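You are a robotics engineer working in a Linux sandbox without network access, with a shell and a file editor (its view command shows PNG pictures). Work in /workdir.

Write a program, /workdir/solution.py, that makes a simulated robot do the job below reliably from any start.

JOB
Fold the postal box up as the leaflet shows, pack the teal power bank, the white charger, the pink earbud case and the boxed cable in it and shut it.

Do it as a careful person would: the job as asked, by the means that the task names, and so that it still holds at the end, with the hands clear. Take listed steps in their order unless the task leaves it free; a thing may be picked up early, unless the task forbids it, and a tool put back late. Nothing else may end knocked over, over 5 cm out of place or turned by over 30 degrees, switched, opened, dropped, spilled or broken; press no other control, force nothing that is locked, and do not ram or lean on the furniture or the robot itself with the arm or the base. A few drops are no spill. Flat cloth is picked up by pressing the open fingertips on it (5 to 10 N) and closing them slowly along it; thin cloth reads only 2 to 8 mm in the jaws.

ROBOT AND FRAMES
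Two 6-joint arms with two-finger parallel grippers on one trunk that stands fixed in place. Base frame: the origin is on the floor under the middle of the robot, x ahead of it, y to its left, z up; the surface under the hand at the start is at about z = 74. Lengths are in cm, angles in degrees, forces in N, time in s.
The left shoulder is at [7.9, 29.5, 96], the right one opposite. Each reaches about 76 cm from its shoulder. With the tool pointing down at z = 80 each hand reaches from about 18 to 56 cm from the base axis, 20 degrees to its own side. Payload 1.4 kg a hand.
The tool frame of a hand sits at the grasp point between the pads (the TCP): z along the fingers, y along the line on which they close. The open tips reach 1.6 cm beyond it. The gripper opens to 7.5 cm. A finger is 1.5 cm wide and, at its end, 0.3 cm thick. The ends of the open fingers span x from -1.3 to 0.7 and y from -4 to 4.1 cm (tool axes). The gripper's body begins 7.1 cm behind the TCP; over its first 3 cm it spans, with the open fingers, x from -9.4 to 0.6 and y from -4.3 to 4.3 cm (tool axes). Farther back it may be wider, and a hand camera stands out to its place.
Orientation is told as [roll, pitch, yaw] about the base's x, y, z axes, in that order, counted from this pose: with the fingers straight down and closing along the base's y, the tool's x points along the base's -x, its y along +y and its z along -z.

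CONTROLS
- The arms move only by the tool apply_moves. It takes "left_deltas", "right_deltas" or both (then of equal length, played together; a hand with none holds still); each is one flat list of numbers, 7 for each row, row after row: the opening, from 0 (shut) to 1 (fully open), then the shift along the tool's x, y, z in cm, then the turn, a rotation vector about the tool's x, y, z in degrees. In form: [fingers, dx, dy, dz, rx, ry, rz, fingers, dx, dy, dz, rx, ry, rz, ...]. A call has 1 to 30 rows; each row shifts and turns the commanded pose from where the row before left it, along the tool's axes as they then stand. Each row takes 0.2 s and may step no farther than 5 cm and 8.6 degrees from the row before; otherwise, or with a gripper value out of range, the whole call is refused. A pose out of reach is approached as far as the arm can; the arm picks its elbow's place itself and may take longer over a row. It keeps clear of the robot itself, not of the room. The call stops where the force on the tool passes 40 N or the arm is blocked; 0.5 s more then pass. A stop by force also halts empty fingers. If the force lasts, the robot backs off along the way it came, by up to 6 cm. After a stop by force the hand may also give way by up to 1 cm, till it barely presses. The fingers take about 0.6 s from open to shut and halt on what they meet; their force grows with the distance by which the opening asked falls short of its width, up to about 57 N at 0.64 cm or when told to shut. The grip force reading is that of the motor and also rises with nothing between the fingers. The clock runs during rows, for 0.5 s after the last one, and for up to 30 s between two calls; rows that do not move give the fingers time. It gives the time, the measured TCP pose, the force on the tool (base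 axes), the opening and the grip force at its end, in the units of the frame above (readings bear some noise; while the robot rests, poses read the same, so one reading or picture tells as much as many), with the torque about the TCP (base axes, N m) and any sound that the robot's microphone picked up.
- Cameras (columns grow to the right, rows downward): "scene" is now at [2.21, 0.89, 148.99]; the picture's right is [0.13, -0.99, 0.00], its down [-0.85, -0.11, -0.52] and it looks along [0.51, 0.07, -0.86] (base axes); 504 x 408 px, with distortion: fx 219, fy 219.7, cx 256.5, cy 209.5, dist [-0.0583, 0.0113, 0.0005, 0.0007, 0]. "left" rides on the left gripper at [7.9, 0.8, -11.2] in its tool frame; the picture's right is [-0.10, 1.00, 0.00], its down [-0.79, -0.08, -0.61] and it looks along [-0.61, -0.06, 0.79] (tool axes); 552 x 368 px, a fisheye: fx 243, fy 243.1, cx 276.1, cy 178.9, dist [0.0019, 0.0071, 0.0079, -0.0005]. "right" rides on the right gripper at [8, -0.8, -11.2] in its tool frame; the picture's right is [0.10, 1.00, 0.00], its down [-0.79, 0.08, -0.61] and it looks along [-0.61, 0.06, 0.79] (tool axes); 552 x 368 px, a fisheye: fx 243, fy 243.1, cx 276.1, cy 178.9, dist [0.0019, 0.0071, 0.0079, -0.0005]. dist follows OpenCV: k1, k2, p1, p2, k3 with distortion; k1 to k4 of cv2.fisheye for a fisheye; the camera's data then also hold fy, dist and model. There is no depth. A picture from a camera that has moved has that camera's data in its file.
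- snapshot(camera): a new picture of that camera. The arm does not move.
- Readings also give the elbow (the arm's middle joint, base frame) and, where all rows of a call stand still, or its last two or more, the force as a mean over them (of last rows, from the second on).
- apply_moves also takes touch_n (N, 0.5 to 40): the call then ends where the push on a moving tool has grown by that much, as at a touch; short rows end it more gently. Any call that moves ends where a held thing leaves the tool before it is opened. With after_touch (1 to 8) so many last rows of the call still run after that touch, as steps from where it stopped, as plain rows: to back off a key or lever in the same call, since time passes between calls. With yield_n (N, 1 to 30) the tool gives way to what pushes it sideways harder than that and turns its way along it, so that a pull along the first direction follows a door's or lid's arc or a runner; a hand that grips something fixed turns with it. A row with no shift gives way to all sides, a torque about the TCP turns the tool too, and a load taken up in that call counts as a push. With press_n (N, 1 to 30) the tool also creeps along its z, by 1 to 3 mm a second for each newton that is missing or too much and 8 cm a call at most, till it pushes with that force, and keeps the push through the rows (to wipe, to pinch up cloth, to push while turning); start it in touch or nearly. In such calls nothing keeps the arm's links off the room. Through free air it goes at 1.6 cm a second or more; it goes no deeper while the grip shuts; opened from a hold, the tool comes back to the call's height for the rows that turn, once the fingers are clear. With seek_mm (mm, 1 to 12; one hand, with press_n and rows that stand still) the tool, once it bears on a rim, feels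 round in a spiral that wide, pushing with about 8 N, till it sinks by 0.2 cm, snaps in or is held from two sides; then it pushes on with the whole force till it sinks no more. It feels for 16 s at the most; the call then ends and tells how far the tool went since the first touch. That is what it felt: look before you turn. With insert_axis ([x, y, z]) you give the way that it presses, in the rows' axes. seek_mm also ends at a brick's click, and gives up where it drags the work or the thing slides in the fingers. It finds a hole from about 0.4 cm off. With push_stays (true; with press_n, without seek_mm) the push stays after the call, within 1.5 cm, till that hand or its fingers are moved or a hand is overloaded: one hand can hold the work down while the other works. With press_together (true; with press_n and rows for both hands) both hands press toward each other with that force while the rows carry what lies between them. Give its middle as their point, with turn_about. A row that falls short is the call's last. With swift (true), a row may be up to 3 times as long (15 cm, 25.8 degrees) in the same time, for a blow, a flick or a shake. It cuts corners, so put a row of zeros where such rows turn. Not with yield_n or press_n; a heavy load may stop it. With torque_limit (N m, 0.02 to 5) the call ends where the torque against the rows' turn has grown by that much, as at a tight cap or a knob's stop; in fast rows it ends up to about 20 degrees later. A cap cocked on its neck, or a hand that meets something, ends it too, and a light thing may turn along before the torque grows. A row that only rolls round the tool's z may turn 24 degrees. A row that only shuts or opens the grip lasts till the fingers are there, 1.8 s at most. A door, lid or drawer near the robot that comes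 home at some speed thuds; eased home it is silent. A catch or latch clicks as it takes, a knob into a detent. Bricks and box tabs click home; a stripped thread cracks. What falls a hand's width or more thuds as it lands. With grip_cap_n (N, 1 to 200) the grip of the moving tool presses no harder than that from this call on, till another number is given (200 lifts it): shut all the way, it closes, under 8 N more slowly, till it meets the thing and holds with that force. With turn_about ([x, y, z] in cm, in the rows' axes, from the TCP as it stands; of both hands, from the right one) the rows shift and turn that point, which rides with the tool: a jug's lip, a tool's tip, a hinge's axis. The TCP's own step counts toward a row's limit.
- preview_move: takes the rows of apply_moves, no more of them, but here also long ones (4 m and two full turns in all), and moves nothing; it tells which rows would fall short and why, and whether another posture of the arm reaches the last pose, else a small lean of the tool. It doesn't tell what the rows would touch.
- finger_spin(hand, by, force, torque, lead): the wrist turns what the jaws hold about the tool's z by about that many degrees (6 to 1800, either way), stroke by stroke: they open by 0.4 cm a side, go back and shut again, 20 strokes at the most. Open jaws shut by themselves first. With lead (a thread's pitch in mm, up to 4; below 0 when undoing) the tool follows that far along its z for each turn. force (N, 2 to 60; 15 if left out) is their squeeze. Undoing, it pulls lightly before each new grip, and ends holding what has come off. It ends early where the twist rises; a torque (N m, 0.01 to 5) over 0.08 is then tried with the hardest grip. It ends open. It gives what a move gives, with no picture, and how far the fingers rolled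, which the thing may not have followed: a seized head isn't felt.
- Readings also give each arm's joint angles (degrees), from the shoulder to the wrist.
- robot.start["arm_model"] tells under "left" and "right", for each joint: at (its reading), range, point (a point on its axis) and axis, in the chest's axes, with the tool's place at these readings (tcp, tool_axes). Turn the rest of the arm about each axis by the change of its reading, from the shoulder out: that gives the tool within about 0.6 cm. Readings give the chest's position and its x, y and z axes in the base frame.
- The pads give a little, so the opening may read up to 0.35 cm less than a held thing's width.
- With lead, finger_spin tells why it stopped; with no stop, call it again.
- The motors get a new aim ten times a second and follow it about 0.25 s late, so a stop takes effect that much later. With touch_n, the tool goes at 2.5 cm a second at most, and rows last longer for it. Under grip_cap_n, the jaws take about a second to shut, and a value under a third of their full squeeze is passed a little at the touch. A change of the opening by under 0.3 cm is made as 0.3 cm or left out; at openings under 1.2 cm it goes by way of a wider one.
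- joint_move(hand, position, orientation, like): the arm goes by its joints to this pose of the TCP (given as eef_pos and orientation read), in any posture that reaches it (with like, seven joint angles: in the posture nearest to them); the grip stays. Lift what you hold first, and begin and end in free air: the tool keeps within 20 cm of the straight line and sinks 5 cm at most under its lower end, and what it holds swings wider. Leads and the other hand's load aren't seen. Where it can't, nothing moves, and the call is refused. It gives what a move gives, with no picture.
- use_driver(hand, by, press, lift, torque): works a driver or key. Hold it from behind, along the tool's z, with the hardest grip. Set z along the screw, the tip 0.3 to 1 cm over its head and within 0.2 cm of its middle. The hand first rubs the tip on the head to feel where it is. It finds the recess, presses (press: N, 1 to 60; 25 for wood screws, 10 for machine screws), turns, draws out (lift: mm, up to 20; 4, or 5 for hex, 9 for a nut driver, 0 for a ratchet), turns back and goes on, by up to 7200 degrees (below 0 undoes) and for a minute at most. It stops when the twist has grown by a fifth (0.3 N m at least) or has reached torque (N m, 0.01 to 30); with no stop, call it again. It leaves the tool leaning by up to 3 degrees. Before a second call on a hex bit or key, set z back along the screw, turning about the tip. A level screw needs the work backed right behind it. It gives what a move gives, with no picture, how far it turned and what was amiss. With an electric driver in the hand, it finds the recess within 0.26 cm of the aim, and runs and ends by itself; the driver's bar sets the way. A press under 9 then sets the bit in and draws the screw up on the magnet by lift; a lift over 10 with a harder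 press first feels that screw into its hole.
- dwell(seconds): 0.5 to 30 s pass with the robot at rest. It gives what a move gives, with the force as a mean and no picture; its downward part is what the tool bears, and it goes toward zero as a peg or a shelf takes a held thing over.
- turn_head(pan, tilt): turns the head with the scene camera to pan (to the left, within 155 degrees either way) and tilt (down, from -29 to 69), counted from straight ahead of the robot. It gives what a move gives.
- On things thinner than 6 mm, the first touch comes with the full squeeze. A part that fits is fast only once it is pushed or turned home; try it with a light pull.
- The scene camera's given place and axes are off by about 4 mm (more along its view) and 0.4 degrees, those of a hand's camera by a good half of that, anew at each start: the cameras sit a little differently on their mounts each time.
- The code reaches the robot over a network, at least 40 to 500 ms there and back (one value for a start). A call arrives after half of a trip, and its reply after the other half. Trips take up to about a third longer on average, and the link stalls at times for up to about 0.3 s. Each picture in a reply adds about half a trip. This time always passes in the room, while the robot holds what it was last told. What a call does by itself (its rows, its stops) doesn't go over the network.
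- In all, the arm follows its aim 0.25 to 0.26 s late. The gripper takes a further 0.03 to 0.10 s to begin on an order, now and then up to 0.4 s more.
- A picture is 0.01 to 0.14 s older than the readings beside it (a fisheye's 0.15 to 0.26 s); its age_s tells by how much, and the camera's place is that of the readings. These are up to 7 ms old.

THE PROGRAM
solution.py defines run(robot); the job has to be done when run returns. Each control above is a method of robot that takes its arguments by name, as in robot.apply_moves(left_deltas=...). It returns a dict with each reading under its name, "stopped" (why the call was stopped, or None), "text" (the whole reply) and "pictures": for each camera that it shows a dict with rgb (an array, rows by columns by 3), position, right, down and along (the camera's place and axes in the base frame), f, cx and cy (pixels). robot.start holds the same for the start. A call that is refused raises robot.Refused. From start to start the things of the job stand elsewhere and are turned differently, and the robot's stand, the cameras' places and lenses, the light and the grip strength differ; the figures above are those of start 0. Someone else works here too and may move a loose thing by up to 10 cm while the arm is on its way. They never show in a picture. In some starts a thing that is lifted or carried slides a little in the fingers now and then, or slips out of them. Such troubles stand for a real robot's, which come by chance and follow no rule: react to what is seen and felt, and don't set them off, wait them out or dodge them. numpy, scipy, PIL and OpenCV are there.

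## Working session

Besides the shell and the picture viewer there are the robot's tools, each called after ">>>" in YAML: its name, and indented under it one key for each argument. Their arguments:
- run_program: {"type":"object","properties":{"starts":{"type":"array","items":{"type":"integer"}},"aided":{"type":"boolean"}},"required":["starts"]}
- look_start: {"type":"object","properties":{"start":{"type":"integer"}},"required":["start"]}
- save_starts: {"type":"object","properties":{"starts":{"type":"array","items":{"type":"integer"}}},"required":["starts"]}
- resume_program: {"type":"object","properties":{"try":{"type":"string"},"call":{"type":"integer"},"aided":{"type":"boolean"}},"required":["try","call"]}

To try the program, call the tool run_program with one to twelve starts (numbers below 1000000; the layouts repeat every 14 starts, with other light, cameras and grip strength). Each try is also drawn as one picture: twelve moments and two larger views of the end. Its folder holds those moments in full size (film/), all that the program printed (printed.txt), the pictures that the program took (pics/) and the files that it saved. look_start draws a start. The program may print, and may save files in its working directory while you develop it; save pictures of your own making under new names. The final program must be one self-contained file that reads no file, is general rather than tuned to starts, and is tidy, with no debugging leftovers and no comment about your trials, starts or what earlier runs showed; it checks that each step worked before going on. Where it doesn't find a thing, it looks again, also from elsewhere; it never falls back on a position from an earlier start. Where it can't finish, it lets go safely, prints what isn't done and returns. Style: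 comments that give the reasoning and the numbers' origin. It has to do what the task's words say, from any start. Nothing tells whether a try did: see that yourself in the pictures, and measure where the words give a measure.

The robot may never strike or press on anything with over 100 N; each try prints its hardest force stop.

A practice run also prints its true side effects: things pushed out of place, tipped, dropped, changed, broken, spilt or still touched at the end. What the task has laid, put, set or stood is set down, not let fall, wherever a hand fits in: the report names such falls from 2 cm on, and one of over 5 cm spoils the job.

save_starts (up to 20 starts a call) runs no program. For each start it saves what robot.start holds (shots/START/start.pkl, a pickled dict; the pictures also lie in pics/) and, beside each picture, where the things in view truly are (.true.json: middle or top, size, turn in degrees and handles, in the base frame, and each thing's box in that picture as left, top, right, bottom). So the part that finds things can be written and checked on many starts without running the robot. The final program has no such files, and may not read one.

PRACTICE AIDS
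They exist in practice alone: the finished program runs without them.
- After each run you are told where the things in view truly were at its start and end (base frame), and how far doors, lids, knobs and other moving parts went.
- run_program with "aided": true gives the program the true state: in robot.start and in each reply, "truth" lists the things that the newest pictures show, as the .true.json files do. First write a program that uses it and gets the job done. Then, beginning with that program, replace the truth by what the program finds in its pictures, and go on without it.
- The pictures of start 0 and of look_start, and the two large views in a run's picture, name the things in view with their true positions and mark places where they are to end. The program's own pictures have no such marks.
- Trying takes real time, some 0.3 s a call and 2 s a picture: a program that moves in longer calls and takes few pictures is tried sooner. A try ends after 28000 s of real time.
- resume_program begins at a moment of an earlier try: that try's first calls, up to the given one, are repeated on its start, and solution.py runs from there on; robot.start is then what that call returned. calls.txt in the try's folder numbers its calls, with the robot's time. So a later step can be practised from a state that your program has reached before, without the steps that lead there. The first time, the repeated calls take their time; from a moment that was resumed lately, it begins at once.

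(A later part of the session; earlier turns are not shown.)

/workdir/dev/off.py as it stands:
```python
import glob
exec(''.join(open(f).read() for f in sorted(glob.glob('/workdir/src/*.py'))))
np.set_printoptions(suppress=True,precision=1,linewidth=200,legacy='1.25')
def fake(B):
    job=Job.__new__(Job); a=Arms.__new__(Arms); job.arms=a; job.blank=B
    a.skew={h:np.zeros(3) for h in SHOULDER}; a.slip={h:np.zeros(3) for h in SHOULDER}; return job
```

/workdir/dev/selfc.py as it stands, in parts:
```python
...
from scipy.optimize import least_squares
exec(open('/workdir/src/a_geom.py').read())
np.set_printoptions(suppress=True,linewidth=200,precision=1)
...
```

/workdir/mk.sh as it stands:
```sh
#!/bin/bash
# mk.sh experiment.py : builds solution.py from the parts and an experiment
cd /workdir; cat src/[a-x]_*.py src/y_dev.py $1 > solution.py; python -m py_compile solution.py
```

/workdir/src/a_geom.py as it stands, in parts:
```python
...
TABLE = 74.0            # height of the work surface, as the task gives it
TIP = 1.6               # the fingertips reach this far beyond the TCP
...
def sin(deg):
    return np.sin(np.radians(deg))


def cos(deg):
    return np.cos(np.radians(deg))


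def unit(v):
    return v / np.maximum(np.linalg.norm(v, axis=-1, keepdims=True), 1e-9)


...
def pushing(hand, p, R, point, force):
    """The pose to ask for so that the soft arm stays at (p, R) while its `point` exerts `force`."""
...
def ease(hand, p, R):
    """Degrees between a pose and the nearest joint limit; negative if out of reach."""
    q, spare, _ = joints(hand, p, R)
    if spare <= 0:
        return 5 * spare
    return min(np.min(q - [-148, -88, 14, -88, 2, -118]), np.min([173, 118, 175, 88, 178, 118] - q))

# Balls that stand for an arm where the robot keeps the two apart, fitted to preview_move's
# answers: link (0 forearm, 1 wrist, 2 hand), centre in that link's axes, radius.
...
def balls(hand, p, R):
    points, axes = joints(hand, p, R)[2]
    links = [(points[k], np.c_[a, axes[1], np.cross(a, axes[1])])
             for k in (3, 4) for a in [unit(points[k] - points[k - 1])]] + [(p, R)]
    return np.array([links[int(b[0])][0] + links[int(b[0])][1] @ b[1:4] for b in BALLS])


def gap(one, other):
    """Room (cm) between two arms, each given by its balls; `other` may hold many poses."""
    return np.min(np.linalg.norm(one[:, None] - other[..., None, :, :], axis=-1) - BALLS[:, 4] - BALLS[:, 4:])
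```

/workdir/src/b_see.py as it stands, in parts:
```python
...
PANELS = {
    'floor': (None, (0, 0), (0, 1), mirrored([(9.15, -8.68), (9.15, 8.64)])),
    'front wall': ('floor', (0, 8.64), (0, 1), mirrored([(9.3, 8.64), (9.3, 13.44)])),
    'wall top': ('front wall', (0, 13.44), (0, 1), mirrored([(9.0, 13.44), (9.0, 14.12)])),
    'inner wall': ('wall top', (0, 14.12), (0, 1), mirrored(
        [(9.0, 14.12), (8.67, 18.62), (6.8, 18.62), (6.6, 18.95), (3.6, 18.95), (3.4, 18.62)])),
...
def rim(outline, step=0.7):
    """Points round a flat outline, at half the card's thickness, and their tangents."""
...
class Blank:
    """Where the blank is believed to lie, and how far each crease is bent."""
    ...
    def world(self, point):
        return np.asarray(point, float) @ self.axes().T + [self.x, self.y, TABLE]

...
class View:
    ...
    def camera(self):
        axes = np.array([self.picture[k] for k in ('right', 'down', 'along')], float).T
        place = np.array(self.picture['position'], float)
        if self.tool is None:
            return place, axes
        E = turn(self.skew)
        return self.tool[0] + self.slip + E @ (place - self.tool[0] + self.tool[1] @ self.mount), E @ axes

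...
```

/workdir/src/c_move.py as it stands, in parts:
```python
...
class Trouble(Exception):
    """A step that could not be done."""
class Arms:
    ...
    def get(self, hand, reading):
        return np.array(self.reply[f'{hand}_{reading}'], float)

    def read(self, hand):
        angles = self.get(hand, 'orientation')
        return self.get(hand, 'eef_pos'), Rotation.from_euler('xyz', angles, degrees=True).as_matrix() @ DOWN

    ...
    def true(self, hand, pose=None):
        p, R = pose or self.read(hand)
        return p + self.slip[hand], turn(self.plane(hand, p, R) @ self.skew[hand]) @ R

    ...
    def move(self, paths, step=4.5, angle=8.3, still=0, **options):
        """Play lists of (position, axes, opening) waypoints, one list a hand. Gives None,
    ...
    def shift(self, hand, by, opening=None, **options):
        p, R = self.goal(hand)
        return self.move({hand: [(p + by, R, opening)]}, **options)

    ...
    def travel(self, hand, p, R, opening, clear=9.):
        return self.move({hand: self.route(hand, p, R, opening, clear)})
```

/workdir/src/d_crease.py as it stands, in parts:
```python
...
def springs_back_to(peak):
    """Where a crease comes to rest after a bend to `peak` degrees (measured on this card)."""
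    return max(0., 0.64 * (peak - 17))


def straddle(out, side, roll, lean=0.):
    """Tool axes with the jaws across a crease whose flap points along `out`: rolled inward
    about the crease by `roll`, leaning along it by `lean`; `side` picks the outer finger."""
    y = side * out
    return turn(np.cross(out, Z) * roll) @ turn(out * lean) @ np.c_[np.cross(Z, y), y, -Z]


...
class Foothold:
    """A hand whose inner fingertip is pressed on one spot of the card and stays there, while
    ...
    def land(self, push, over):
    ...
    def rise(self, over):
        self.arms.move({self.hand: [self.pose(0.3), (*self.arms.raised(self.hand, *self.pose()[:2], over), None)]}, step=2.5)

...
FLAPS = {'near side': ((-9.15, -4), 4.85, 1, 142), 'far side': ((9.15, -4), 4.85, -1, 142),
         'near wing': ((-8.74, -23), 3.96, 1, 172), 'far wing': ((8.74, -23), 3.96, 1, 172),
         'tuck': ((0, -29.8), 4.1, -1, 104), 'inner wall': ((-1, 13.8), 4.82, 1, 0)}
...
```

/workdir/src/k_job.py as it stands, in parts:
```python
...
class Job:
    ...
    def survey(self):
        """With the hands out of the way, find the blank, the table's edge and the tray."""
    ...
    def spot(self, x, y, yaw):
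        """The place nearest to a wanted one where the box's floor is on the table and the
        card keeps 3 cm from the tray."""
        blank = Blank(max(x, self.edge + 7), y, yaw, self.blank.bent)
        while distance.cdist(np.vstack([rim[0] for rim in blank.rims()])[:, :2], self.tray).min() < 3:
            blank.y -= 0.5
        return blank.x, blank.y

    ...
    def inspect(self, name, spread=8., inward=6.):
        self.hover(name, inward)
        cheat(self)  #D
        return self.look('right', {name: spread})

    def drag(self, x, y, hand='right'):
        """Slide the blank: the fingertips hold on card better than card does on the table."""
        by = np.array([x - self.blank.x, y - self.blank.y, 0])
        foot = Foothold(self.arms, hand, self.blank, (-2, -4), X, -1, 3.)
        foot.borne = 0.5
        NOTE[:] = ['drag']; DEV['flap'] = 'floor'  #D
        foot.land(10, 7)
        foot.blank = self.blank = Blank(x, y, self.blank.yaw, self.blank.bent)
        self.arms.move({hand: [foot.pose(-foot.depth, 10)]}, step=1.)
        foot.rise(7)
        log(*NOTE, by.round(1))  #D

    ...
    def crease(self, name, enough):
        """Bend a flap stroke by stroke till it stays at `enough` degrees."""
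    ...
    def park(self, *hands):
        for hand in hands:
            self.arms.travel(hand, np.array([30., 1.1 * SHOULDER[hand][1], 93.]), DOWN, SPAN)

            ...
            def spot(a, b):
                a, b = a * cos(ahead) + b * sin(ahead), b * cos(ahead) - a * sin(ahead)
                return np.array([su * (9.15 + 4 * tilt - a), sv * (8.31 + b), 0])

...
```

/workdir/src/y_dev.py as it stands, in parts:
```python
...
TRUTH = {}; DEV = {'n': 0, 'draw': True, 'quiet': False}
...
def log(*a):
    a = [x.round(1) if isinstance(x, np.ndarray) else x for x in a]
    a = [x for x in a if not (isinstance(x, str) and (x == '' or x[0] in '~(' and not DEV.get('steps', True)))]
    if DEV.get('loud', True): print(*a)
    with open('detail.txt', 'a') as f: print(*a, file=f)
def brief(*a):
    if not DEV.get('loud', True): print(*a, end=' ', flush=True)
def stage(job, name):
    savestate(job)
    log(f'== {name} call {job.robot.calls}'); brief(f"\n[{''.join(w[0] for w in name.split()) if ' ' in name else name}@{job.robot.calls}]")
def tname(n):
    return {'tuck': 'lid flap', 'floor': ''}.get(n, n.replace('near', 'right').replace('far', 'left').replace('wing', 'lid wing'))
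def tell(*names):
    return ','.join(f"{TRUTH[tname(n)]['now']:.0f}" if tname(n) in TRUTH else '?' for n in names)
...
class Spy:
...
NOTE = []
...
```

```bash
cd /workdir; cut -c1-170 runs/078_start0/detail.txt | tail -62; echo; cut -c1-170 runs/078_start6/detail.txt | head -62
```

```text
  v8 r 0.88 at 41.0,-13.9,-3 err[ 0.4 -0.4 -0.1] [ 1.6 -4.9 -2.5] [-0.2  0.2 -0.1] near side 73/73
      -> 73 expected 80
  v9 r 0.84 at 40.9,-13.8,-3 err[ 0.3 -0.3 -0.1] [ 1.2 -4.6 -2.5] [-0.2  0.2  0.2] far side 0/0
== far side call 148
far side from 0.2 d1.0 z0.1 peak 24
  v10 r 0.86 at 41.0,-13.7,-3 err[ 0.2 -0.2 -0.3] [ 1.1 -4.2 -2.4] [-0.2  0.2  0.1] far side 5/5
      -> 5 expected 4
far side from 5.1 d1.0 z0.1 peak 42
  v11 r 0.85 at 40.7,-13.8,-3 err[ 0.1 -0.2 -0.2] [ 1.1 -3.9 -2.4] [-0.2  0.2  0.2] far side 14/14
      -> 14 expected 16
far side from 13.8 d2.3 z0.0 peak 86
  v12 r 0.85 at 39.6,-13.7,-3 err[ 0.  -0.1  0.4] [ 1.2 -3.7 -2.5] [-0.2  0.2  0.2] far side 26/26
      -> 26 expected 44
far side from 26.0 d2.6 z0.0 peak 83
  v13 r 0.85 at 39.0,-13.9,-2 err[ 0.  -0.2 -0.1] [ 1.1 -3.8 -2.5] [-0.2  0.2  0.2] far side 34/34
      -> 34 expected 42
far side from 34.1 d2.9 z0.0 peak 135
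  v14 r 0.85 at 38.5,-13.9,-2 err[ 0.  -0.2  0. ] [ 1.2 -3.6 -2.5] [-0.2  0.2  0.2] far side 77/77
      -> 77 expected 76
== bring call 298
  v15 r 0.84 at 38.6,-14.0,-2 err[ 0.1 -0.3  0.2] [ 1.3 -3.6 -2.5] [-0.2  0.2  0.2] near side 73/72
  v16 r 0.78 at 38.6,-13.1,-5 err[ 0.1 -0.4  0.4] [ 1.4 -3.7 -2.5] [-0.2  0.2  0.2] near side 72/72
  v17 r 0.86 at 38.4,-13.1,-5 err[-0.1 -0.4  0.2] [ 2.2 -4.4 -2.5] [-0.2  0.2 -0.1] inner wall 0/-0
== inner wall call 319
inner wall from 0.0 d1.0 z0.0 peak 19
  v18 r 0.88 at 38.5,-12.9,-5 err[ 0.  -0.3  0.2] [ 2.  -4.4 -2.6] [-0.2  0.2 -0.3] inner wall -0/-0
      -> 0 expected 0
inner wall from 0.3 d1.0 z0.0 peak 36
  v19 r 0.90 at 38.5,-12.8,-5 err[ 0.  -0.3  0.1] [ 2.  -4.5 -2.6] [-0.2  0.2 -0.3] inner wall -1/-1
      -> 3 expected -0
inner wall from 3.3 d1.0 z0.1 peak 39
  v20 r 0.87 at 38.5,-12.8,-5 err[ 0.  -0.5 -0. ] [ 2.1 -4.7 -2.6] [-0.2  0.2 -0.2] inner wall -1/-1
      -> 5 expected -1
inner wall from 4.7 d1.0 z-0.1 peak 34
  v21 r 0.88 at 38.6,-12.6,-5 err[ 0.1 -0.3  0. ] [ 1.9 -4.5 -2.6] [-0.2  0.2 -0.3] inner wall -1/-1
      -> 6 expected -1
inner wall from 5.5 d1.0 z0.1 peak 32
  v22 r 0.86 at 38.5,-12.6,-5 err[ 0.  -0.4 -0.1] [ 1.9 -4.3 -2.6] [-0.2  0.2 -0.3] inner wall -1/-1
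      -> 6 expected -1
inner wall from 6.0 d1.0 z0.1 peak 33
  v23 r 0.89 at 38.5,-12.4,-5 err[ 0.  -0.3 -0.1] [ 2.1 -4.6 -2.6] [-0.2  0.2 -0.3] inner wall -1/-1
      -> 6 expected -1
inner wall from 6.2 d1.0 z0.0 peak 39
  v24 r 0.89 at 38.5,-12.4,-5 err[ 0.  -0.3 -0.2] [ 1.9 -4.4 -2.5] [-0.2  0.3 -0.3] inner wall -1/-1
      -> 7 expected -1
inner wall from 6.9 d1.0 z0.0 peak 31
  v25 r 0.87 at 38.5,-12.4,-5 err[ 0.  -0.4 -0.2] [ 2.1 -4.5 -2.5] [-0.2  0.3 -0.2] inner wall -0/-0
      -> 9 expected -1
inner wall from 8.5 d2.2 z0.0 peak 79
  v26 r 0.88 at 38.4,-13.3,-5 err[ 0.1 -0.3 -0.1] [ 2.1 -4.5 -2.5] [-0.2  0.3 -0.2] inner wall -1/-1
      -> 24 expected -0
== near front ear call 515
  v27 r 0.77 at 38.6,-13.3,-5 err[ 0.3 -0.3 -0.1] [ 1.2 -4.4 -2.5] [-0.2  0.3  0.1] near side 72/72
near front ear side 1 7 [-4.2 10.8] z0.0 -> 0,73
  v28 r 0.83 at 42.7,-12.9,-1 err[ 0.1 -0.2  0.9] [ 1.1 -4.2 -2.6] [-0.2  0.3  0.1] near side 73/73
near front ear side 1 -3 [-4.1 10.8] z0.0 -> 75,59
  v29 r 0.85 at 46.9,-12.3,20 err[ 0.1 -0.1  0.1] [ 1.4 -4.3 -2.6] [-0.2  0.3  0.1] near side 59/59
== far front ear call 562
  v30 r 0.84 at 46.9,-12.3,20 err[ 0.1 -0.1 -0.4] [ 1.1 -4.  -2.5] [-0.2  0.3  0.3] far side 76/76
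   STOP land<fold_ear<fold_ears right hand OOR: row 2 (row 2: the arm can't take that pose from this posture; short by 1.1 cm and 2.0 degrees)
   STOP land<fold_ear<fold_ears right hand OOR: row 2 (row 2: the arm can't take that pose from this posture; short by 0.4 cm and 0.0 degrees)
   STOP bear<land<fold_ear right hand OOR: row 1 (row 1: the arm can't take that pose from this posture; short by 2.1 cm and 3.0 degrees)

  v1 s 0.82 at 45.5,-14.7,2 err[-0.3  0.3  0.5]
  v2 r 0.79 at 45.6,-14.3,2 err[-0.2  0.7  0.5] [-0.4  3.7  0.1] [-0.  -0.1 -0. ]
  v3 r 0.79 at 45.9,-14.3,2 err[0.1 0.7 0.4] [-0.7  3.3  0. ] [-0.  -0.1 -0.2] near side 0/0
== near side call 11
drag z0.1 [-3.1 -0.2  0. ]
  v4 r 0.83 at 45.0,-14.3,3 err[-0.1  0.9 -0.4] [-0.7  3.5  0. ] [-0.  -0.1 -0.2] near side 0/0
near side from 0.1 d1.0 z0.1 peak 22
  v5 r 0.80 at 45.1,-14.6,3 err[ 0.   0.6 -0.5] [-0.4  3.2  0.1] [-0.  -0.2 -0.2] near side 6/6
      -> 6 expected 3
near side from 5.6 d1.0 z0.1 peak 23
  v6 r 0.84 at 45.3,-14.7,3 err[ 0.2  0.5 -0.4] [-0.5  2.7  0.1] [-0.  -0.2 -0.2] near side 7/7
      -> 7 expected 6
drag z0.1 [-2.5  0.2  0. ]
  v7 r 0.78 at 44.6,-14.5,3 err[0.1 0.7 0.1] [-0.7  2.9  0.1] [-0.  -0.2 -0.3] near side 7/7
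near side from 7.1 d1.0 z0.1 peak 29
  v8 r 0.85 at 44.7,-14.7,3 err[ 0.2  0.5 -0. ] [-0.5  2.6  0.1] [-0.  -0.2 -0.2] near side 10/10
      -> 10 expected 8
   STOP leave<stroke<crease stopped in row 2 (right hand): force 75 N 
near side from 9.9 d2.2 z0.1 peak 76
  v9 r 0.87 at 46.0,-14.0,8 err[-0.1  0.6  0.2] [-0.1  3.1  0. ] [-0.  -0.2 -0.1] near side 31/31
      -> 31 expected 38
drag z-0.9 [-3.2 -1.   0. ]
  v10 r 0.79 at 44.5,-14.8,9 err[-0.   0.5  0.6] [-0.5  3.  -0.1] [-0.  -0.2 -0.1] near side 31/31
   STOP bear<fold_over<stroke stopped in row 1 (right hand): force 40 N 
near side from 30.7 d2.8 z0.0 peak 59
  v11 r 0.81 at 44.1,-14.6,8 err[0.1 0.5 0.3] [-0.5  2.6 -0.2] [-0.  -0.2 -0.3] near side 15/15
      -> 15 expected 31
near side from 15.4 d2.3 z0.0 peak 82
  v12 r 0.79 at 44.9,-14.6,8 err[ 0.2  0.5 -0.2] [-0.4  2.4 -0.2] [-0.  -0.2 -0.3] near side 35/35
      -> 35 expected 42
   STOP bear<fold_over<stroke stopped in row 1 (right hand): force 40 N 
near side from 35.2 d3.0 z0.0 peak 85
  v13 r 0.83 at 45.6,-14.6,7 err[ 0.2  0.5 -0.5] [-0.3  2.7 -0.1] [-0.  -0.3 -0.3] near side 62/62
      -> 62 expected 44
drag z0.0 [-2.9 -0.4  0. ]
  v14 r 0.81 at 45.0,-14.6,7 err[ 0.1  0.7 -0.1] [-0.5  2.8 -0.1] [-0.  -0.3 -0.4] near side 62/62
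   STOP leave<stroke<crease stopped in row 3 (right hand): force 40 N 
near side from 62.0 d4.6 z0.0 peak 143
  v15 r 0.84 at 48.7,-14.3,4 err[0.1 0.7 0. ] [-0.4  3.  -0.2] [-0.1 -0.3 -0.4] near side 68/68
      -> 68 expected 81
drag z0.0 [-5.9 -0.2  0. ]
  v16 r 0.86 at 44.5,-14.7,7 err[ 0.   0.7 -0.3] [-0.4  2.9 -0.1] [-0.1 -0.3 -0.3] near side 67/67
near side from 67.2 d5.0 z0.1 peak 142
  v17 r 0.88 at 46.2,-14.7,5 err[ 0.1  0.4 -0.7] [-0.3  3.  -0.1] [-0.1 -0.3 -0.3] near side 75/75
      -> 75 expected 80
  v18 r 0.74 at 46.1,-14.7,5 err[-0.   0.4 -0.6] [-0.4  3.4  0. ] [-0.1 -0.3 -0. ] far side 1/1
== far side call 339
drag z-0.1 [-7.1  0.7  0. ]
  v19 r 0.80 at 41.5,-14.0,8 err[0.  0.5 0.1] [-0.6  2.8  0. ] [-0.1 -0.3 -0.1] far side 1/1
far side from 0.6 d1.0 z0.0 peak 26
  v20 r 0.74 at 41.7,-13.8,8 err[0.1 0.7 0.2] [-0.5  2.7  0. ] [-0.1 -0.3 -0.1] far side 6/6
      -> 6 expected 5
drag z-0.4 [-2.7 -0.2  0. ]
  v21 r 0.76 at 41.0,-14.1,8 err[0.2 0.5 0.3] [-0.5  2.1 -0. ] [-0.1 -0.4 -0.1] far side 6/6
far side from 6.2 d1.0 z0.0 peak 41
  v22 r 0.75 at 41.3,-13.9,8 err[0.2 0.7 0.2] [-0.6  2.3 -0. ] [-0.1 -0.4 -0. ] far side 16/16
      -> 16 expected 16
far side from 16.0 d2.3 z0.0 peak 84
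  v23 r 0.77 at 41.0,-14.4,9 err[-0.   0.5  0.2] [-0.8  3.1 -0. ] [-0.1 -0.4 -0. ] far side 30/30
      -> 30 expected 43
far side from 30.3 d2.7 z0.0 peak 86
  v24 r 0.76 at 40.8,-14.5,10 err[-0.1  0.5 -0.4] [-0.9  3.5  0. ] [-0.1 -0.4 -0.1] far side 39/39
```

```bash
cd /workdir; cat dev/e_twohand.py | cut -c1-200 | head -30; cat > tmp/a.py <<'E'
exec(open('/workdir/dev/off.py').read())
def best(hand,tip,out,w=4):
    res=[]
    for side in (1,-1):
        b=None
        for lam in range(-10,61,5):
            for lean in (0,15,-15,30,-30):
                R=straddle(out,side,-lam,lean); p=tip-R@[0,side*w/2,TIP]
                if min(ease(hand,p+d*Z,R) for d in (0,3))>4: b=(lam,lean); break
        res.append(b)
    return res
for hand in ('right','left'):
  print(hand,'far')
  for y in (-35,-25,-15,-5): print(y,[(x,best(hand,np.array([x,y,74.]),X)) for x in (42,46,50,54)])
  print(hand,'near')
  for y in (-35,-25,-15,-5): print(y,[(x,best(hand,np.array([x,y,74.]),-X)) for x in (22,26,30,34)])
print('tuck',[(y,best('right',np.array([39,y,74.]),-Y)) for y in (-35,-42,-48)])
print('inner',[(h,y,best(h,np.array([37,y,74.]),Y)) for h in ('left','right') for y in (0,6)])
E
python tmp/a.py
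```

```text
def best_hold(job, hand, spot, others):
    other = 'left' if hand == 'right' else 'right'
    O = np.array([balls(other, p, R) for p, R, *_ in others]); tip = job.blank.world([*spot, CARD]); best = None
    home = np.degrees(np.arctan2(*(SHOULDER[hand] - tip)[1::-1]))
    for lean in (20, 30, 38):
        for way in range(-60, 61, 20):
            for spin in range(-90, 91, 30):
                R = turn(np.cross(Z, [cos(home + way), sin(home + way), 0]) * lean) @ turn(Z * (home + 180 + spin)) @ DOWN
                p = tip - TIP * R[:, 2]; s = min(ease(hand, p, R) / 2, joints(hand, p, R)[1], gap(balls(hand, p, R), O), 8) - lean / 30
                if best is None or s > best[0]: best = s, R, (lean, way, spin)
    log('best', round(best[0], 1), best[2]); return best[1]

def hold(job, hand, spot, others, force=25):
    a = job.arms; R = best_hold(job, hand, spot, others)
    at = lambda z: (job.blank.world([*spot, CARD + z]) - TIP * R[:, 2], R, 0)
    a.travel(hand, *at(1.5))
    a.move({hand: [at(-1.5)]}, step=0.3, touch_n=5)
    a.move({hand: [(*a.goal(hand), 0)]}, still=8, press_n=force, insert_axis=[float(x) for x in a.goal(hand)[1].T @ -Z], push_stays=True)
    a.aimed[hand] = a.read(hand)
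    log('hold', job.blank.local(a.tip(hand)).round(2), a.get(hand, 'ft_force'))

def trial(job, name, crease, L, along, kind, lean, S, hs, down=4, hand='right', side=1, dry=False):
    a = job.arms; out = np.array([*PANELS[name][2], 0.]); axis = np.cross(out, Z)
    if kind == 'pad': R0, w, off = straddle(out, side, -lean), SPAN, np.array([0, side * SPAN / 2, TIP])
    if kind == 'back': R0, w, off = straddle(out, side, -lean), 0, np.array([0, -side * 0.28, TIP])
    if kind == 'edge': R0, w, off = turn(axis * -lean) @ np.c_[out, np.cross(out, Z), -Z], 0, np.array([-1.0, 0, TIP])
    def at(o, z, F=0 * Z, w=w):
        B = job.blank; R = B.axes() @ R0; pt = B.world(np.array([*crease, z]) + axis * along + out * o)
        return (*pushing(hand, pt - R @ off, R, pt, B.axes() @ F), w)
    if dry: return [at(L + 1, 4), at(L, 0, -out * S)]
right far
-35 [(42, [(30, 0), (30, 0)]), (46, [(25, -15), (25, 0)]), (50, [(15, 0), (20, -15)]), (54, [(10, 0), (10, 0)])]
-25 [(42, [(30, 0), (30, 0)]), (46, [(25, 0), (25, 15)]), (50, [(20, 15), (15, 0)]), (54, [(10, 0), (10, 0)])]
-15 [(42, [(35, 30), (30, 15)]), (46, [(30, 30), (25, 30)]), (50, [(25, 30), (20, 30)]), (54, [(15, 15), (15, 30)])]
-5 [(42, [(40, 30), (35, 30)]), (46, [(35, 30), (25, 30)]), (50, [(25, 30), (20, 30)]), (54, [(15, 30), (10, 30)])]
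right near
-35 [(22, [(30, 30), (60, -15)]), (26, [(40, 30), (60, -15)]), (30, [(55, 30), (60, -15)]), (34, [(55, 30), (60, -15)])]
-25 [(22, [(60, 15), (30, -30)]), (26, [(60, 15), (40, -30)]), (30, [(60, 15), (55, -30)]), (34, [(60, 15), (55, -30)])]
-15 [(22, [(60, 0), (15, -15)]), (26, [(60, 0), (25, -15)]), (30, [(60, 0), (35, -15)]), (34, [(60, 0), (55, 0)])]
-5 [(22, [(60, 0), None]), (26, [(60, 0), None]), (30, [(60, 0), None]), (34, [(60, 0), (50, -30)])]
left far
-35 [(42, [None, None]), (46, [None, None]), (50, [None, None]), (54, [None, None])]
-25 [(42, [None, None]), (46, [None, None]), (50, [None, None]), (54, [None, None])]
-15 [(42, [(10, -30), None]), (46, [(0, -30), None]), (50, [(-10, -30), None]), (54, [None, None])]
-5 [(42, [(30, -30), None]), (46, [(20, -30), None]), (50, [(10, -30), None]), (54, [(0, -30), None])]
left near
-35 [(22, [None, None]), (26, [None, None]), (30, [None, None]), (34, [None, None])]
-25 [(22, [None, (60, 15)]), (26, [None, (60, 15)]), (30, [None, (60, 15)]), (34, [None, (60, 15)])]
-15 [(22, [None, (60, 0)]), (26, [None, (60, 0)]), (30, [None, (60, 0)]), (34, [None, (60, 0)])]
-5 [(22, [None, (60, 0)]), (26, [None, (60, 0)]), (30, [None, (60, 0)]), (34, [None, (60, 0)])]
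tuck [(-35, [None, (60, 0)]), (-42, [None, (60, 15)]), (-48, [None, (60, 30)])]
inner [('left', 0, [(60, 0), (55, -30)]), ('left', 6, [(60, 0), None]), ('right', 0, [(40, -30), (50, -30)]), ('right', 6, [(30, -30), (40, -30)])]
```

```bash
cd /workdir; for f in $(grep -l "def trial" runs/*/solution.py); do d=$(dirname $f); echo "== $d"; cut -c1-210 $d/printed.txt | grep -v "^  v" | tail -14; done 2>/dev/null | tail -60; sed -n '30,60p' dev/e_twohand.py | cut -c1-220
```

```text
== runs/031_start9
right side 55.4 0.77 22)(-6.2 0.67 24) [pos a0.6 w6.75 g22 F25][top a29.8 w5.65 g7 F19] [11.4]
left side 60.4 0.21 22)(-0.0 0.53 23) [pos a0.3 w6.75 g15 F24][top a33.0 w5.67 g9 F35] [12.5]
 t=76.8 | r cmd [ -8.61 -22.69  -0.66] tip [ -8.61 -22.69  -0.66] F [-21.8, 12.9, 31.2] w 6.7 stopped in row 2 (right hand): the force on the tool passed its limit at 62 N (the readings are from after the stop)
right lid wing 13.2 0.98 17)(-19.8 1.02 20) [pos a1.1 w7.20 g60 F6][top a1.9 w6.70 g57 F31] [1.4]
 t=80.4 | r cmd [ -9.48 -21.86   1.7 ] tip [ -9.48 -21.86   1.7 ] F [-1.8, 0.4, 8.8] w 7.45 stopped in row 4 (right hand): the force on the tool passed its limit at 40 N (the readings are from after the stop); 
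 t=83.2 | r cmd [ -9.52 -21.87   1.7 ] tip [ -9.52 -21.87   1.7 ] F [-0.7, 2.4, 6.7] w 7.47 stopped in row 3 (right hand): the force on the tool passed its limit at 54 N (the readings are from after the stop); 
 t=89.1 | r cmd [ -9.65 -22.3   -0.65] tip [ -9.65 -22.3   -0.65] F [-6.9, 6.1, 22.5] w 7.5 stopped in row 1 (right hand): the force on the tool passed its limit at 41 N (the readings are from after the stop); 
 t=96.2 | r cmd [ -9.76 -22.51  -0.53] tip [ -9.76 -22.51  -0.53] F [-9.8, 4.0, 15.9] w 7.1 stopped in row 2 (right hand): the force on the tool passed its limit at 48 N (the readings are from after the stop); 
right lid wing 5.6 0.83 19)(-21.0 0.44 22) [pos a1.4 w6.90 g60 F28][top a1.4 w7.10 g18 F16] [1.4]
left lid wing 4-1.2 0.06 23)(0.4 0.74 24) [pos a1.9 w5.72 g16 F21][top a3.5 w4.45 g0 F34] [3.5]
 t=129.1 | r cmd [ 10.22 -22.2    1.49] tip [ 10.22 -22.2    1.49] F [-3.6, 3.4, 14.9] w 4.72 stopped in row 3 (right hand): the force on the tool passed its limit at 45 N (the readings are from after the stop)
left lid wing 9(0.6 1.05 23)(0.4 0.40 23) [pos a6.1 w5.55 g9 F24][top a9.5 w4.72 g0 F15] [9.5]
lid flap 12.0 0.00 12)(-0.4 0.63 23) [pos a4.5 w6.03 g14 F21][top a9.2 w4.83 g0 F19] [9.2]
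lid flap 10.4 0.79 16)(-1.2 0.41 22) [pos a9.7 w6.00 g13 F20][top a42.6 w4.85 g1 F20] [17.7]
== runs/036_start0
   STOP right hand out of reach, approached as far as the arm can: row 1 (row 1: the arm would meet the other arm; short by 0.6 cm and 8.0 degrees)
   STOP right hand out of reach, approached as far as the arm can: row 1 (row 1: the arm would meet the other arm; short by 0.3 cm and 4.0 degrees)
   STOP right hand out of reach, approached as far as the arm can: row 1 (row 1: the arm would meet the other arm; short by 0.7 cm and 8.0 degrees)
   STOP right hand out of reach, approached as far as the arm can: row 1 (row 1: the arm would meet the other arm; short by 0.7 cm and 8.0 degrees)
   STOP right hand out of reach, approached as far as the arm can: row 1 (row 1: the arm would meet the other arm; short by 0.7 cm and 8.0 degrees)
   STOP right hand out of reach, approached as far as the arm can: row 1 (row 1: the arm would meet the other arm; short by 0.7 cm and 8.0 degrees)
   STOP right hand out of reach, approached as far as the arm can: row 1 (row 1: the arm would meet the other arm; short by 0.7 cm and 8.0 degrees)
   STOP right hand out of reach, approached as far as the arm can: row 1 (row 1: the arm would meet the other arm; short by 0.7 cm and 8.0 degrees)
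   STOP right hand out of reach, approached as far as the arm can: row 1 (row 1: the arm would meet the other arm; short by 0.7 cm and 8.0 degrees)
   STOP right hand out of reach, approached as far as the arm can: row 1 (row 1: the arm would meet the other arm; short by 0.8 cm and 8.0 degrees)
   STOP right hand out of reach, approached as far as the arm can: row 1 (row 1: the arm would meet the other arm; short by 0.7 cm and 8.0 degrees)
   STOP right hand out of reach, approached as far as the arm can: row 1 (row 1: the arm would meet the other arm; short by 0.7 cm and 8.0 degrees)
edge 8 10 (0.4, 1.0) z0 -1.08 [ 0. -0.  0.] [-11.87   4.4 ] -> 0 [ 0. -0. -0.] [-11.87   4.4 ] [42.1, -12.9]
   STOP right hand out of reach, approached as far as the arm can: row 1 (row 1: the arm would meet the other arm; short by 0.7 cm and 8.0 degrees)
== runs/039_start0
pad 4 12 (0.4, 1.0) z0 -1.11 [-0. -0.  0.] [-15.9    4.52] -> 0 [1. 0. 0.] [-15.9    4.52] [42.1, -12.9]
   STOP right hand out of reach, approached as far as the arm can: row 1 (row 1: the arm would meet the other arm; short by 2.4 cm and 3.0 degrees)
pad 8 10 (0.4, 1.0) z0 -1.09 [-0.  0.  0.] [-15.86   4.55] -> 0 [ 0. -1.  0.] [-15.86   4.55] [42.1, -12.9]
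   STOP right hand out of reach, approached as far as the arm can: row 1 (row 1: the arm would meet the other arm; short by 2.3 cm and 5.0 degrees)
pad 4 10 (1.0,) z0 -1.10 [-0. -1.  1.] [-15.89   4.5 ] -> 0 [ 1. -0.  1.] [-15.89   4.5 ] [42.1, -12.9]
   STOP right hand out of reach, approached as far as the arm can: row 1 (row 1: the arm would meet the other arm; short by 2.4 cm and 3.0 degrees)
back 12 10 (0.4, 1.0) z0 -1.10 [ 0. -0.  0.] [-11.7    4.35] -> 0 [-1. -1. -0.] [-11.7    4.35] [42.1, -12.9]
   STOP right hand out of reach, approached as far as the arm can: row 1 (row 1: the arm would meet the other arm; short by 3.2 cm and 7.0 degrees)
back 0 10 (0.4, 1.0) z0 -1.11 [ 1. -0.  0.] [-11.64   4.34] -> 0 [ 0. -0.  1.] [-11.64   4.34] [42.1, -12.9]
   STOP right hand out of reach, approached as far as the arm can: row 1 (row 1: the arm would meet the other arm; short by 3.1 cm and 1.0 degrees)
edge 0 10 (0.4, 1.0) z0 0.13 [-2. -1. -0.] [-11.8    0.05] -> -0 [-1. -0. -1.] [-11.59   0.96] [43.9, -13.1]
   STOP right hand out of reach, approached as far as the arm can: row 1 (row 1: the arm would meet the robot's body; short by 3.4 cm and 1.0 degrees)
edge 25 10 (0.4, 1.0) z0 -1.09 [-1. -0. -0.] [-14.25   3.85] -> -0 [ 0. -0. -0.] [-14.25   3.85] [43.9, -13.1]
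   STOP right hand out of reach, approached as far as the arm can: row 1 (row 1: the arm would meet the robot's body; short by 4.4 cm and 3.0 degrees)
== runs/040_start0
   STOP stopped in row 2 (right hand): the force on the tool passed its limit at 41 N (the readings are from after the stop); the commanded pose is now the me
Traceback (most recent call last):
  File "solution.py", line 755, in run
    for k in range(2): trial(job, *W, **kw)
                       ~~~~~^^^^^^^^^^^^^^^
  File "solution.py", line 724, in trial
    depth = job.press(hand, lambda z: place(d, roll, SPAN, z, N), 0., N); note = ''
  File "solution.py", line 577, in press
    raise Trouble('the hand was stopped while pressing')
<run_path>.Trouble: the hand was stopped while pressing
    if dry: return [at(L + 1, 4), at(L, 0, -out * S)]
    a.move({hand: [at(L + 1, 4, w=SPAN)]}) ; job.look(hand)
    a.move({hand: [at(L + 1, 1)]}, still=1)
    a.move({hand: [at(L + 0.6, 0.1)]}, step=0.3)
    z = 0.1
    for _ in range(8):
        f = a.get(hand, 'ft_force')[2]
        if f > down: break
        z -= 0.15; a.move({hand: [at(L + 0.6, z)]})
    z0 = z + f / 30
    path = [at(L, z0, -out * S * k - Z * down) for k in (0.3, 0.7, 1, 1)]
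    a.move({hand: path}); F1 = a.get(hand, 'ft_force'); t1 = job.blank.local(a.true(hand)[0] + a.true(hand)[1] @ off)
    a.move({hand: [at(np.sqrt(L * L - h * h), z0 + h, -out * S + Z * 1) for h in hs]})
    job.robot.snapshot(camera=hand); t2 = job.blank.local(a.true(hand)[0] + a.true(hand)[1] @ off)
    log(kind, lean, S, hs, f'z0 {z0:.2f}', F1.round(), t1[[0, 2]].round(2), '->', tell(name), a.get(hand, 'ft_force').round(), t2[[0, 2]].round(2), TRUTH['postal box']['centre'][:2])
    a.move({hand: [at(L + 1.5, z0 + hs[-1]), at(L + 1.5, 3)]})

def run(robot):
    job = Job(Spy(robot)); job.find_blank(); job.look('right', first=True); job.look('left', first=True); DEV.update(quiet=True)
    job.arms.travel('right', job.blank.world([-12, -3, 6]), job.blank.axes() @ straddle(-X, 1, 0), SPAN)
    hold(job, 'left', (5, 0), trial(job, 'near side', (-9.15, 0), 4.85, -1, 'pad', 4, 12, (), dry=True))
    for kind, lean, S, hs in [('pad', 4, 8, (0.4, 1.0)), ('pad', 4, 12, (0.4, 1.0)), ('pad', 8, 10, (0.4, 1.0)), ('pad', 4, 10, (1.0,)), ('back', 12, 10, (0.4, 1.0)), ('back', 0, 10, (0.4, 1.0)), ('edge', 0, 10, (0.4, 1.
        trial(job, 'near side', (-9.15, 0), 4.85, -1, kind, lean, S, hs)
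    dump()
```

```bash
cd /workdir; cp -r src src_078; cat > src/l_sweep.py <<'E'

    # ------------------------------------------------------------ creasing with two hands

    def sweep_path(self, name, start, peak, hand='right', bite=10., most=40):
        """The poses that take the outer fingertip under a flap's edge and round its crease. The
        hand leans outward as far as the arm allows, which makes a ramp of the pad."""
        out, (crease, length, _, _) = np.array([*PANELS[name][2], 0.]), FLAPS[name]
        axes, way = self.blank.axes(), lambda angle: cos(angle) * out + sin(angle) * Z
        beyond = self.blank.world([*crease, 0] + out * length * cos(start))[0] < self.edge - 0.7

        def path(lean, side, along):
            R, poses = axes @ straddle(out, side, -lean, along), []
            low = min((length * sin(start) + 0.9 * beyond) / cos(lean), 1.3)

            def pose(point, force=0 * Z):
                tip = self.blank.world([*crease, 0.75 * abs(sin(along))] + point)
                return (*pushing(hand, tip - R @ [0, side * 2, TIP], R, tip, axes @ force), 4.)

            for angle in np.linspace(start, peak, 2 + int((peak - start) / 6)):
                if angle + lean < 90:
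                    point = length * way(angle) - np.interp(angle + lean, [60, 90], [low, 1.3]) * way(90 - lean)
                else:
                    point = np.interp(angle, [100, 150], [length - 1.3, 0.65 * length]) * way(angle)
                inward = np.interp(angle + lean, [35, 70, 90], [bite, 6, 0]) * (0.5 if low > 0.8 else 1)
                bend = np.interp(angle - start, [0, 17], [-2 if low < 0.8 else 0, 20 / np.linalg.norm(point)])
                poses.append((angle, point, pose(point, bend * way(angle + 90) - inward * way(angle))))
            first = poses[0][1] + 0.8 * out
            back = [pose(point) for angle, point, _ in poses[::-2] if angle > springs_back_to(peak) - 12]
            last = [point for angle, point, _ in poses[::-2] if angle > springs_back_to(peak) - 12][-1]
            return ([pose(first + (length * sin(start) + 2) * Z + out), pose(first + 0.6 * Z), pose(first, -2 * Z)], [p[2] for p in poses],
                    back + [pose(last + out + (length + 1 - last[2]) * Z)], (lean, side, along))

        for lean in range(most, -11, -5):
            for along in (0, 15, -15):
                paths = [path(lean, side, along) for side in (1, -1)]
                room = [min(self.arms.ease(hand, *pose) for part in p[:3] for pose in part[::2]) for p in paths]
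                if max(room) > 4:
                    return paths[np.argmax(room)]
        raise Trouble(f'the {name} is out of reach')

    def hold(self, hand, spots, others, push=24):
        """Press the card on the table with the shut fingertips, at whichever spot and lean
        leaves most room to the other arm's poses and to the raised flaps."""
        other = np.array([balls('left' if hand == 'right' else 'right', *pose[:2]) for pose in others])
        rims = np.vstack([rim[0] for rim in self.blank.rims()])
        raised = np.vstack([rims[rims[:, 2] > TABLE + 1], [0, 0, 0]])

        def room(rank, foot):
            p, R, _ = foot.pose()
            body = p + HAND @ R.T
            return min(self.arms.ease(hand, p, R) / 2, gap(balls(hand, p, R), other), 2 * distance.cdist(body, raised).min() - 1,
                       2 * (body[HAND[:, 2] < -5, 2].min() - TABLE - 2), 4) - abs(foot.roll) / 60 - abs(foot.lean) / 60 - 0.4 * rank

        feet = [(rank, Foothold(self.arms, hand, self.blank, spot, out, side, 0., roll, lean)) for rank, spot in enumerate(spots)
                for out, side in ((Y, 1), (X, 1), (X, -1)) for roll in (-45, -30, -15, 0, 15, 30, 45) for lean in (-30, -15, 0, 15, 30)]
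        rank, foot = max(feet, key=lambda f: room(*f))
        if DEV.get('dry'): return round(room(rank, foot), 1), rank, foot.out[:2], foot.side, foot.roll, foot.lean  #D
        NOTE[:] = ['hold']; DEV['flap'] = 'floor'  #D
        foot.land(push, 7)
        log(*NOTE, round(room(rank, foot), 1), rank, foot.out[:2], foot.side, foot.roll, foot.lean)  #D
        return foot

    def sweep(self, name, path, hand='right'):
        come, carry, leave, how = path
        self.arms.travel(hand, *come[0], clear=6.5)
        self.arms.move({hand: come[1:]}, step=1.)
        self.arms.move({hand: carry[:1] * 2 + carry[1:]}, step=0.9, still=1)
        f = self.blank.axes().T @ self.arms.get(hand, 'ft_force')  #D
        self.arms.move({hand: leave}, step=2.)
        log('sweep', name, how, f.round())  #D
E
python - <<'E'
s=open('/workdir/src/a_geom.py').read()
s=s.replace("# Balls that stand for",'''
# Points on the outside of a shut hand, in its own frame: the wedge of the fingers, the
# corners of the gripper's body and the camera.
HAND = np.array([(x, s * (0.3 + 0.22 * d), TIP - d) for d in (1.5, 3, 4.5, 6.5) for x in (0.7, -0.8 - d) for s in (1, -1)]
                + [(x, y, -7.1) for x in (0.6, -9.4) for y in (4.3, -4.3)] + [(10, 0, -9.5), (7, 0, -9)])

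# Balls that stand for''')
open('/workdir/src/a_geom.py','w').write(s)
s=open('/workdir/src/k_job.py').read()
s=s.replace('''        self.arms.move({hand: [foot.pose(-foot.depth, 10)]}, step=1.)
''','''        p, R, opening = foot.pose(-foot.depth, 10)
        self.arms.move({hand: [(p + unit(by), R, opening)]}, step=1.5)
        # the soft arm trails by some 2 cm
        self.arms.shift(hand, 1.3 * (foot.pose()[0] - self.arms.true(hand)[0]) * [1, 1, 0], step=1.)
        self.arms.move({hand: [(p, R, opening)]})
''')
open('/workdir/src/k_job.py','w').write(s)
E
cat > tmp/a.py <<'E'
exec(open('/workdir/dev/off.py').read())
import time
DEV['dry']=True
for yaw in (-22,-5,21):
  for x in (38,):
    B=Blank(x,-14,yaw); j=fake(B); j.edge=20
    for name,spots in (('near side',[(5,-3),(5,1),(5,5)]),('far side',[(-3,-3),(-3,1),(-3,5)]),('inner wall',[(0,2)])):
        t=time.time(); P=j.sweep_path(name,0,140); t1=time.time()-t
        print(yaw,x,name,P[3],j.hold('left',spots,P[0]+P[1][::3]+P[2][-1:]),round(t1,1),round(time.time()-t,1)); B.bent[name]=73
for y in (-3,-8):
    B=Blank(38,y,-5); j=fake(B); j.edge=20; B.bent.update({'near side':90,'far side':90,'front wall':90,'wall top':90,'inner wall':90,'near front ear':90,'far front ear':90})
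    for name,spots in (('tuck',[(0,-22),(0,-18),(0,-12),(0,-5)]),('near wing',[(3,-20),(3,-16),(3,-11),(3,-6)]),('far wing',[(-2,-20),(-2,-16),(-2,-11),(-2,-6)])):
        P=j.sweep_path(name,0,FLAPS[name][3]); print(y,name,P[3],j.hold('left',spots,P[0]+P[1][::3]+P[2][-1:])); B.bent[name]=50 if name=='tuck' else 95
E
python tmp/a.py
```

```text
-22 38 near side (40, 1, 0) (3.3, 0, array([1., 0.]), 1, 15, -15) 0.0 0.2
-22 38 far side (25, 1, 15) (3.5, 0, array([0., 1.]), 1, -15, -15) 0.1 0.3
-22 38 inner wall (15, -1, -15) (0.5, 0, array([0., 1.]), 1, 30, -30) 0.2 0.3
-5 38 near side (40, 1, 0) (3.1, 1, array([0., 1.]), 1, -30, 0) 0.0 0.2
-5 38 far side (15, 1, 0) (3.2, 0, array([0., 1.]), 1, -15, -30) 0.2 0.4
-5 38 inner wall (15, 1, -15) (0.7, 0, array([0., 1.]), 1, 15, -30) 0.2 0.3
21 38 near side (35, -1, -15) (3.5, 0, array([0., 1.]), 1, -30, 0) 0.1 0.3
21 38 far side (5, -1, 0) (2.7, 0, array([1., 0.]), 1, 15, -30) 0.3 0.5
21 38 inner wall (40, 1, -15) (3.3, 0, array([0., 1.]), 1, 0, -15) 0.0 0.1
-3 tuck (40, -1, 0) (3.2, 0, array([0., 1.]), 1, -30, -15)
-3 near wing (40, 1, 15) (1.7, 3, array([1., 0.]), 1, 0, -15)
-3 far wing (20, 1, 0) (3.2, 0, array([0., 1.]), 1, -15, -30)
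-8 tuck (40, -1, 0) (3.0, 0, array([0., 1.]), 1, -30, -30)
-8 near wing (35, 1, 15) (1.9, 3, array([0., 1.]), 1, -15, -15)
-8 far wing (15, 1, 0) (3.2, 0, array([1., 0.]), 1, 15, -30)
```

```bash
cd /workdir; cat > tmp/e.py <<'E'
def run(robot):
    DEV.update(loud=False, steps=False, quiet=False, maxstops=6)
    job = Job(Spy(robot)); job.survey(); brief(f'edge {job.edge}')
    x, y = job.spot(38, -14, job.blank.yaw)
    if np.hypot(x - job.blank.x, y - job.blank.y) > 2: job.drag(x, y)
    for name, spots in (('near side', [(5, -3), (5, 1), (5, 5)]), ('far side', [(-3, -3), (-3, 1), (-3, 5)])):
        job.inspect(name, spread=0.1); stage(job, name); brief(f'{job.blank.x:.0f},{job.blank.y:.0f},{job.blank.yaw:.0f}')
        P = job.sweep_path(name, 0, 135); foot = job.hold('left', spots, P[0] + P[1][::3] + P[2][-1:])
        for bite, most in ((9, 40), (14, 40), (12, 10)):
            P = job.sweep_path(name, max(0, job.blank.bent[name]), 135, bite=bite, most=most); b = np.array(TRUTH['postal box']['centre'][:2]), TRUTH['postal box']['yaw']
            job.sweep(name, P); job.robot.snapshot(camera='right'); job.blank.bent[name] = TRUTH[tname(name)]['now']
            d = np.array(TRUTH['postal box']['centre'][:2]) - b[0]; dy = TRUTH['postal box']['yaw'] - b[1]
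            job.blank = Blank(job.blank.x + d[0], job.blank.y + d[1], job.blank.yaw + (dy + 180) % 360 - 180, job.blank.bent)
            brief(f'b{bite} l{P[3][0]} -> {tell(name)} {d.round(1)} {dy:.0f};')
            if job.blank.bent[name] > 60: break
        foot.rise(7); job.park('left')
E
./mk.sh tmp/e.py
```

```text
(no output)
```

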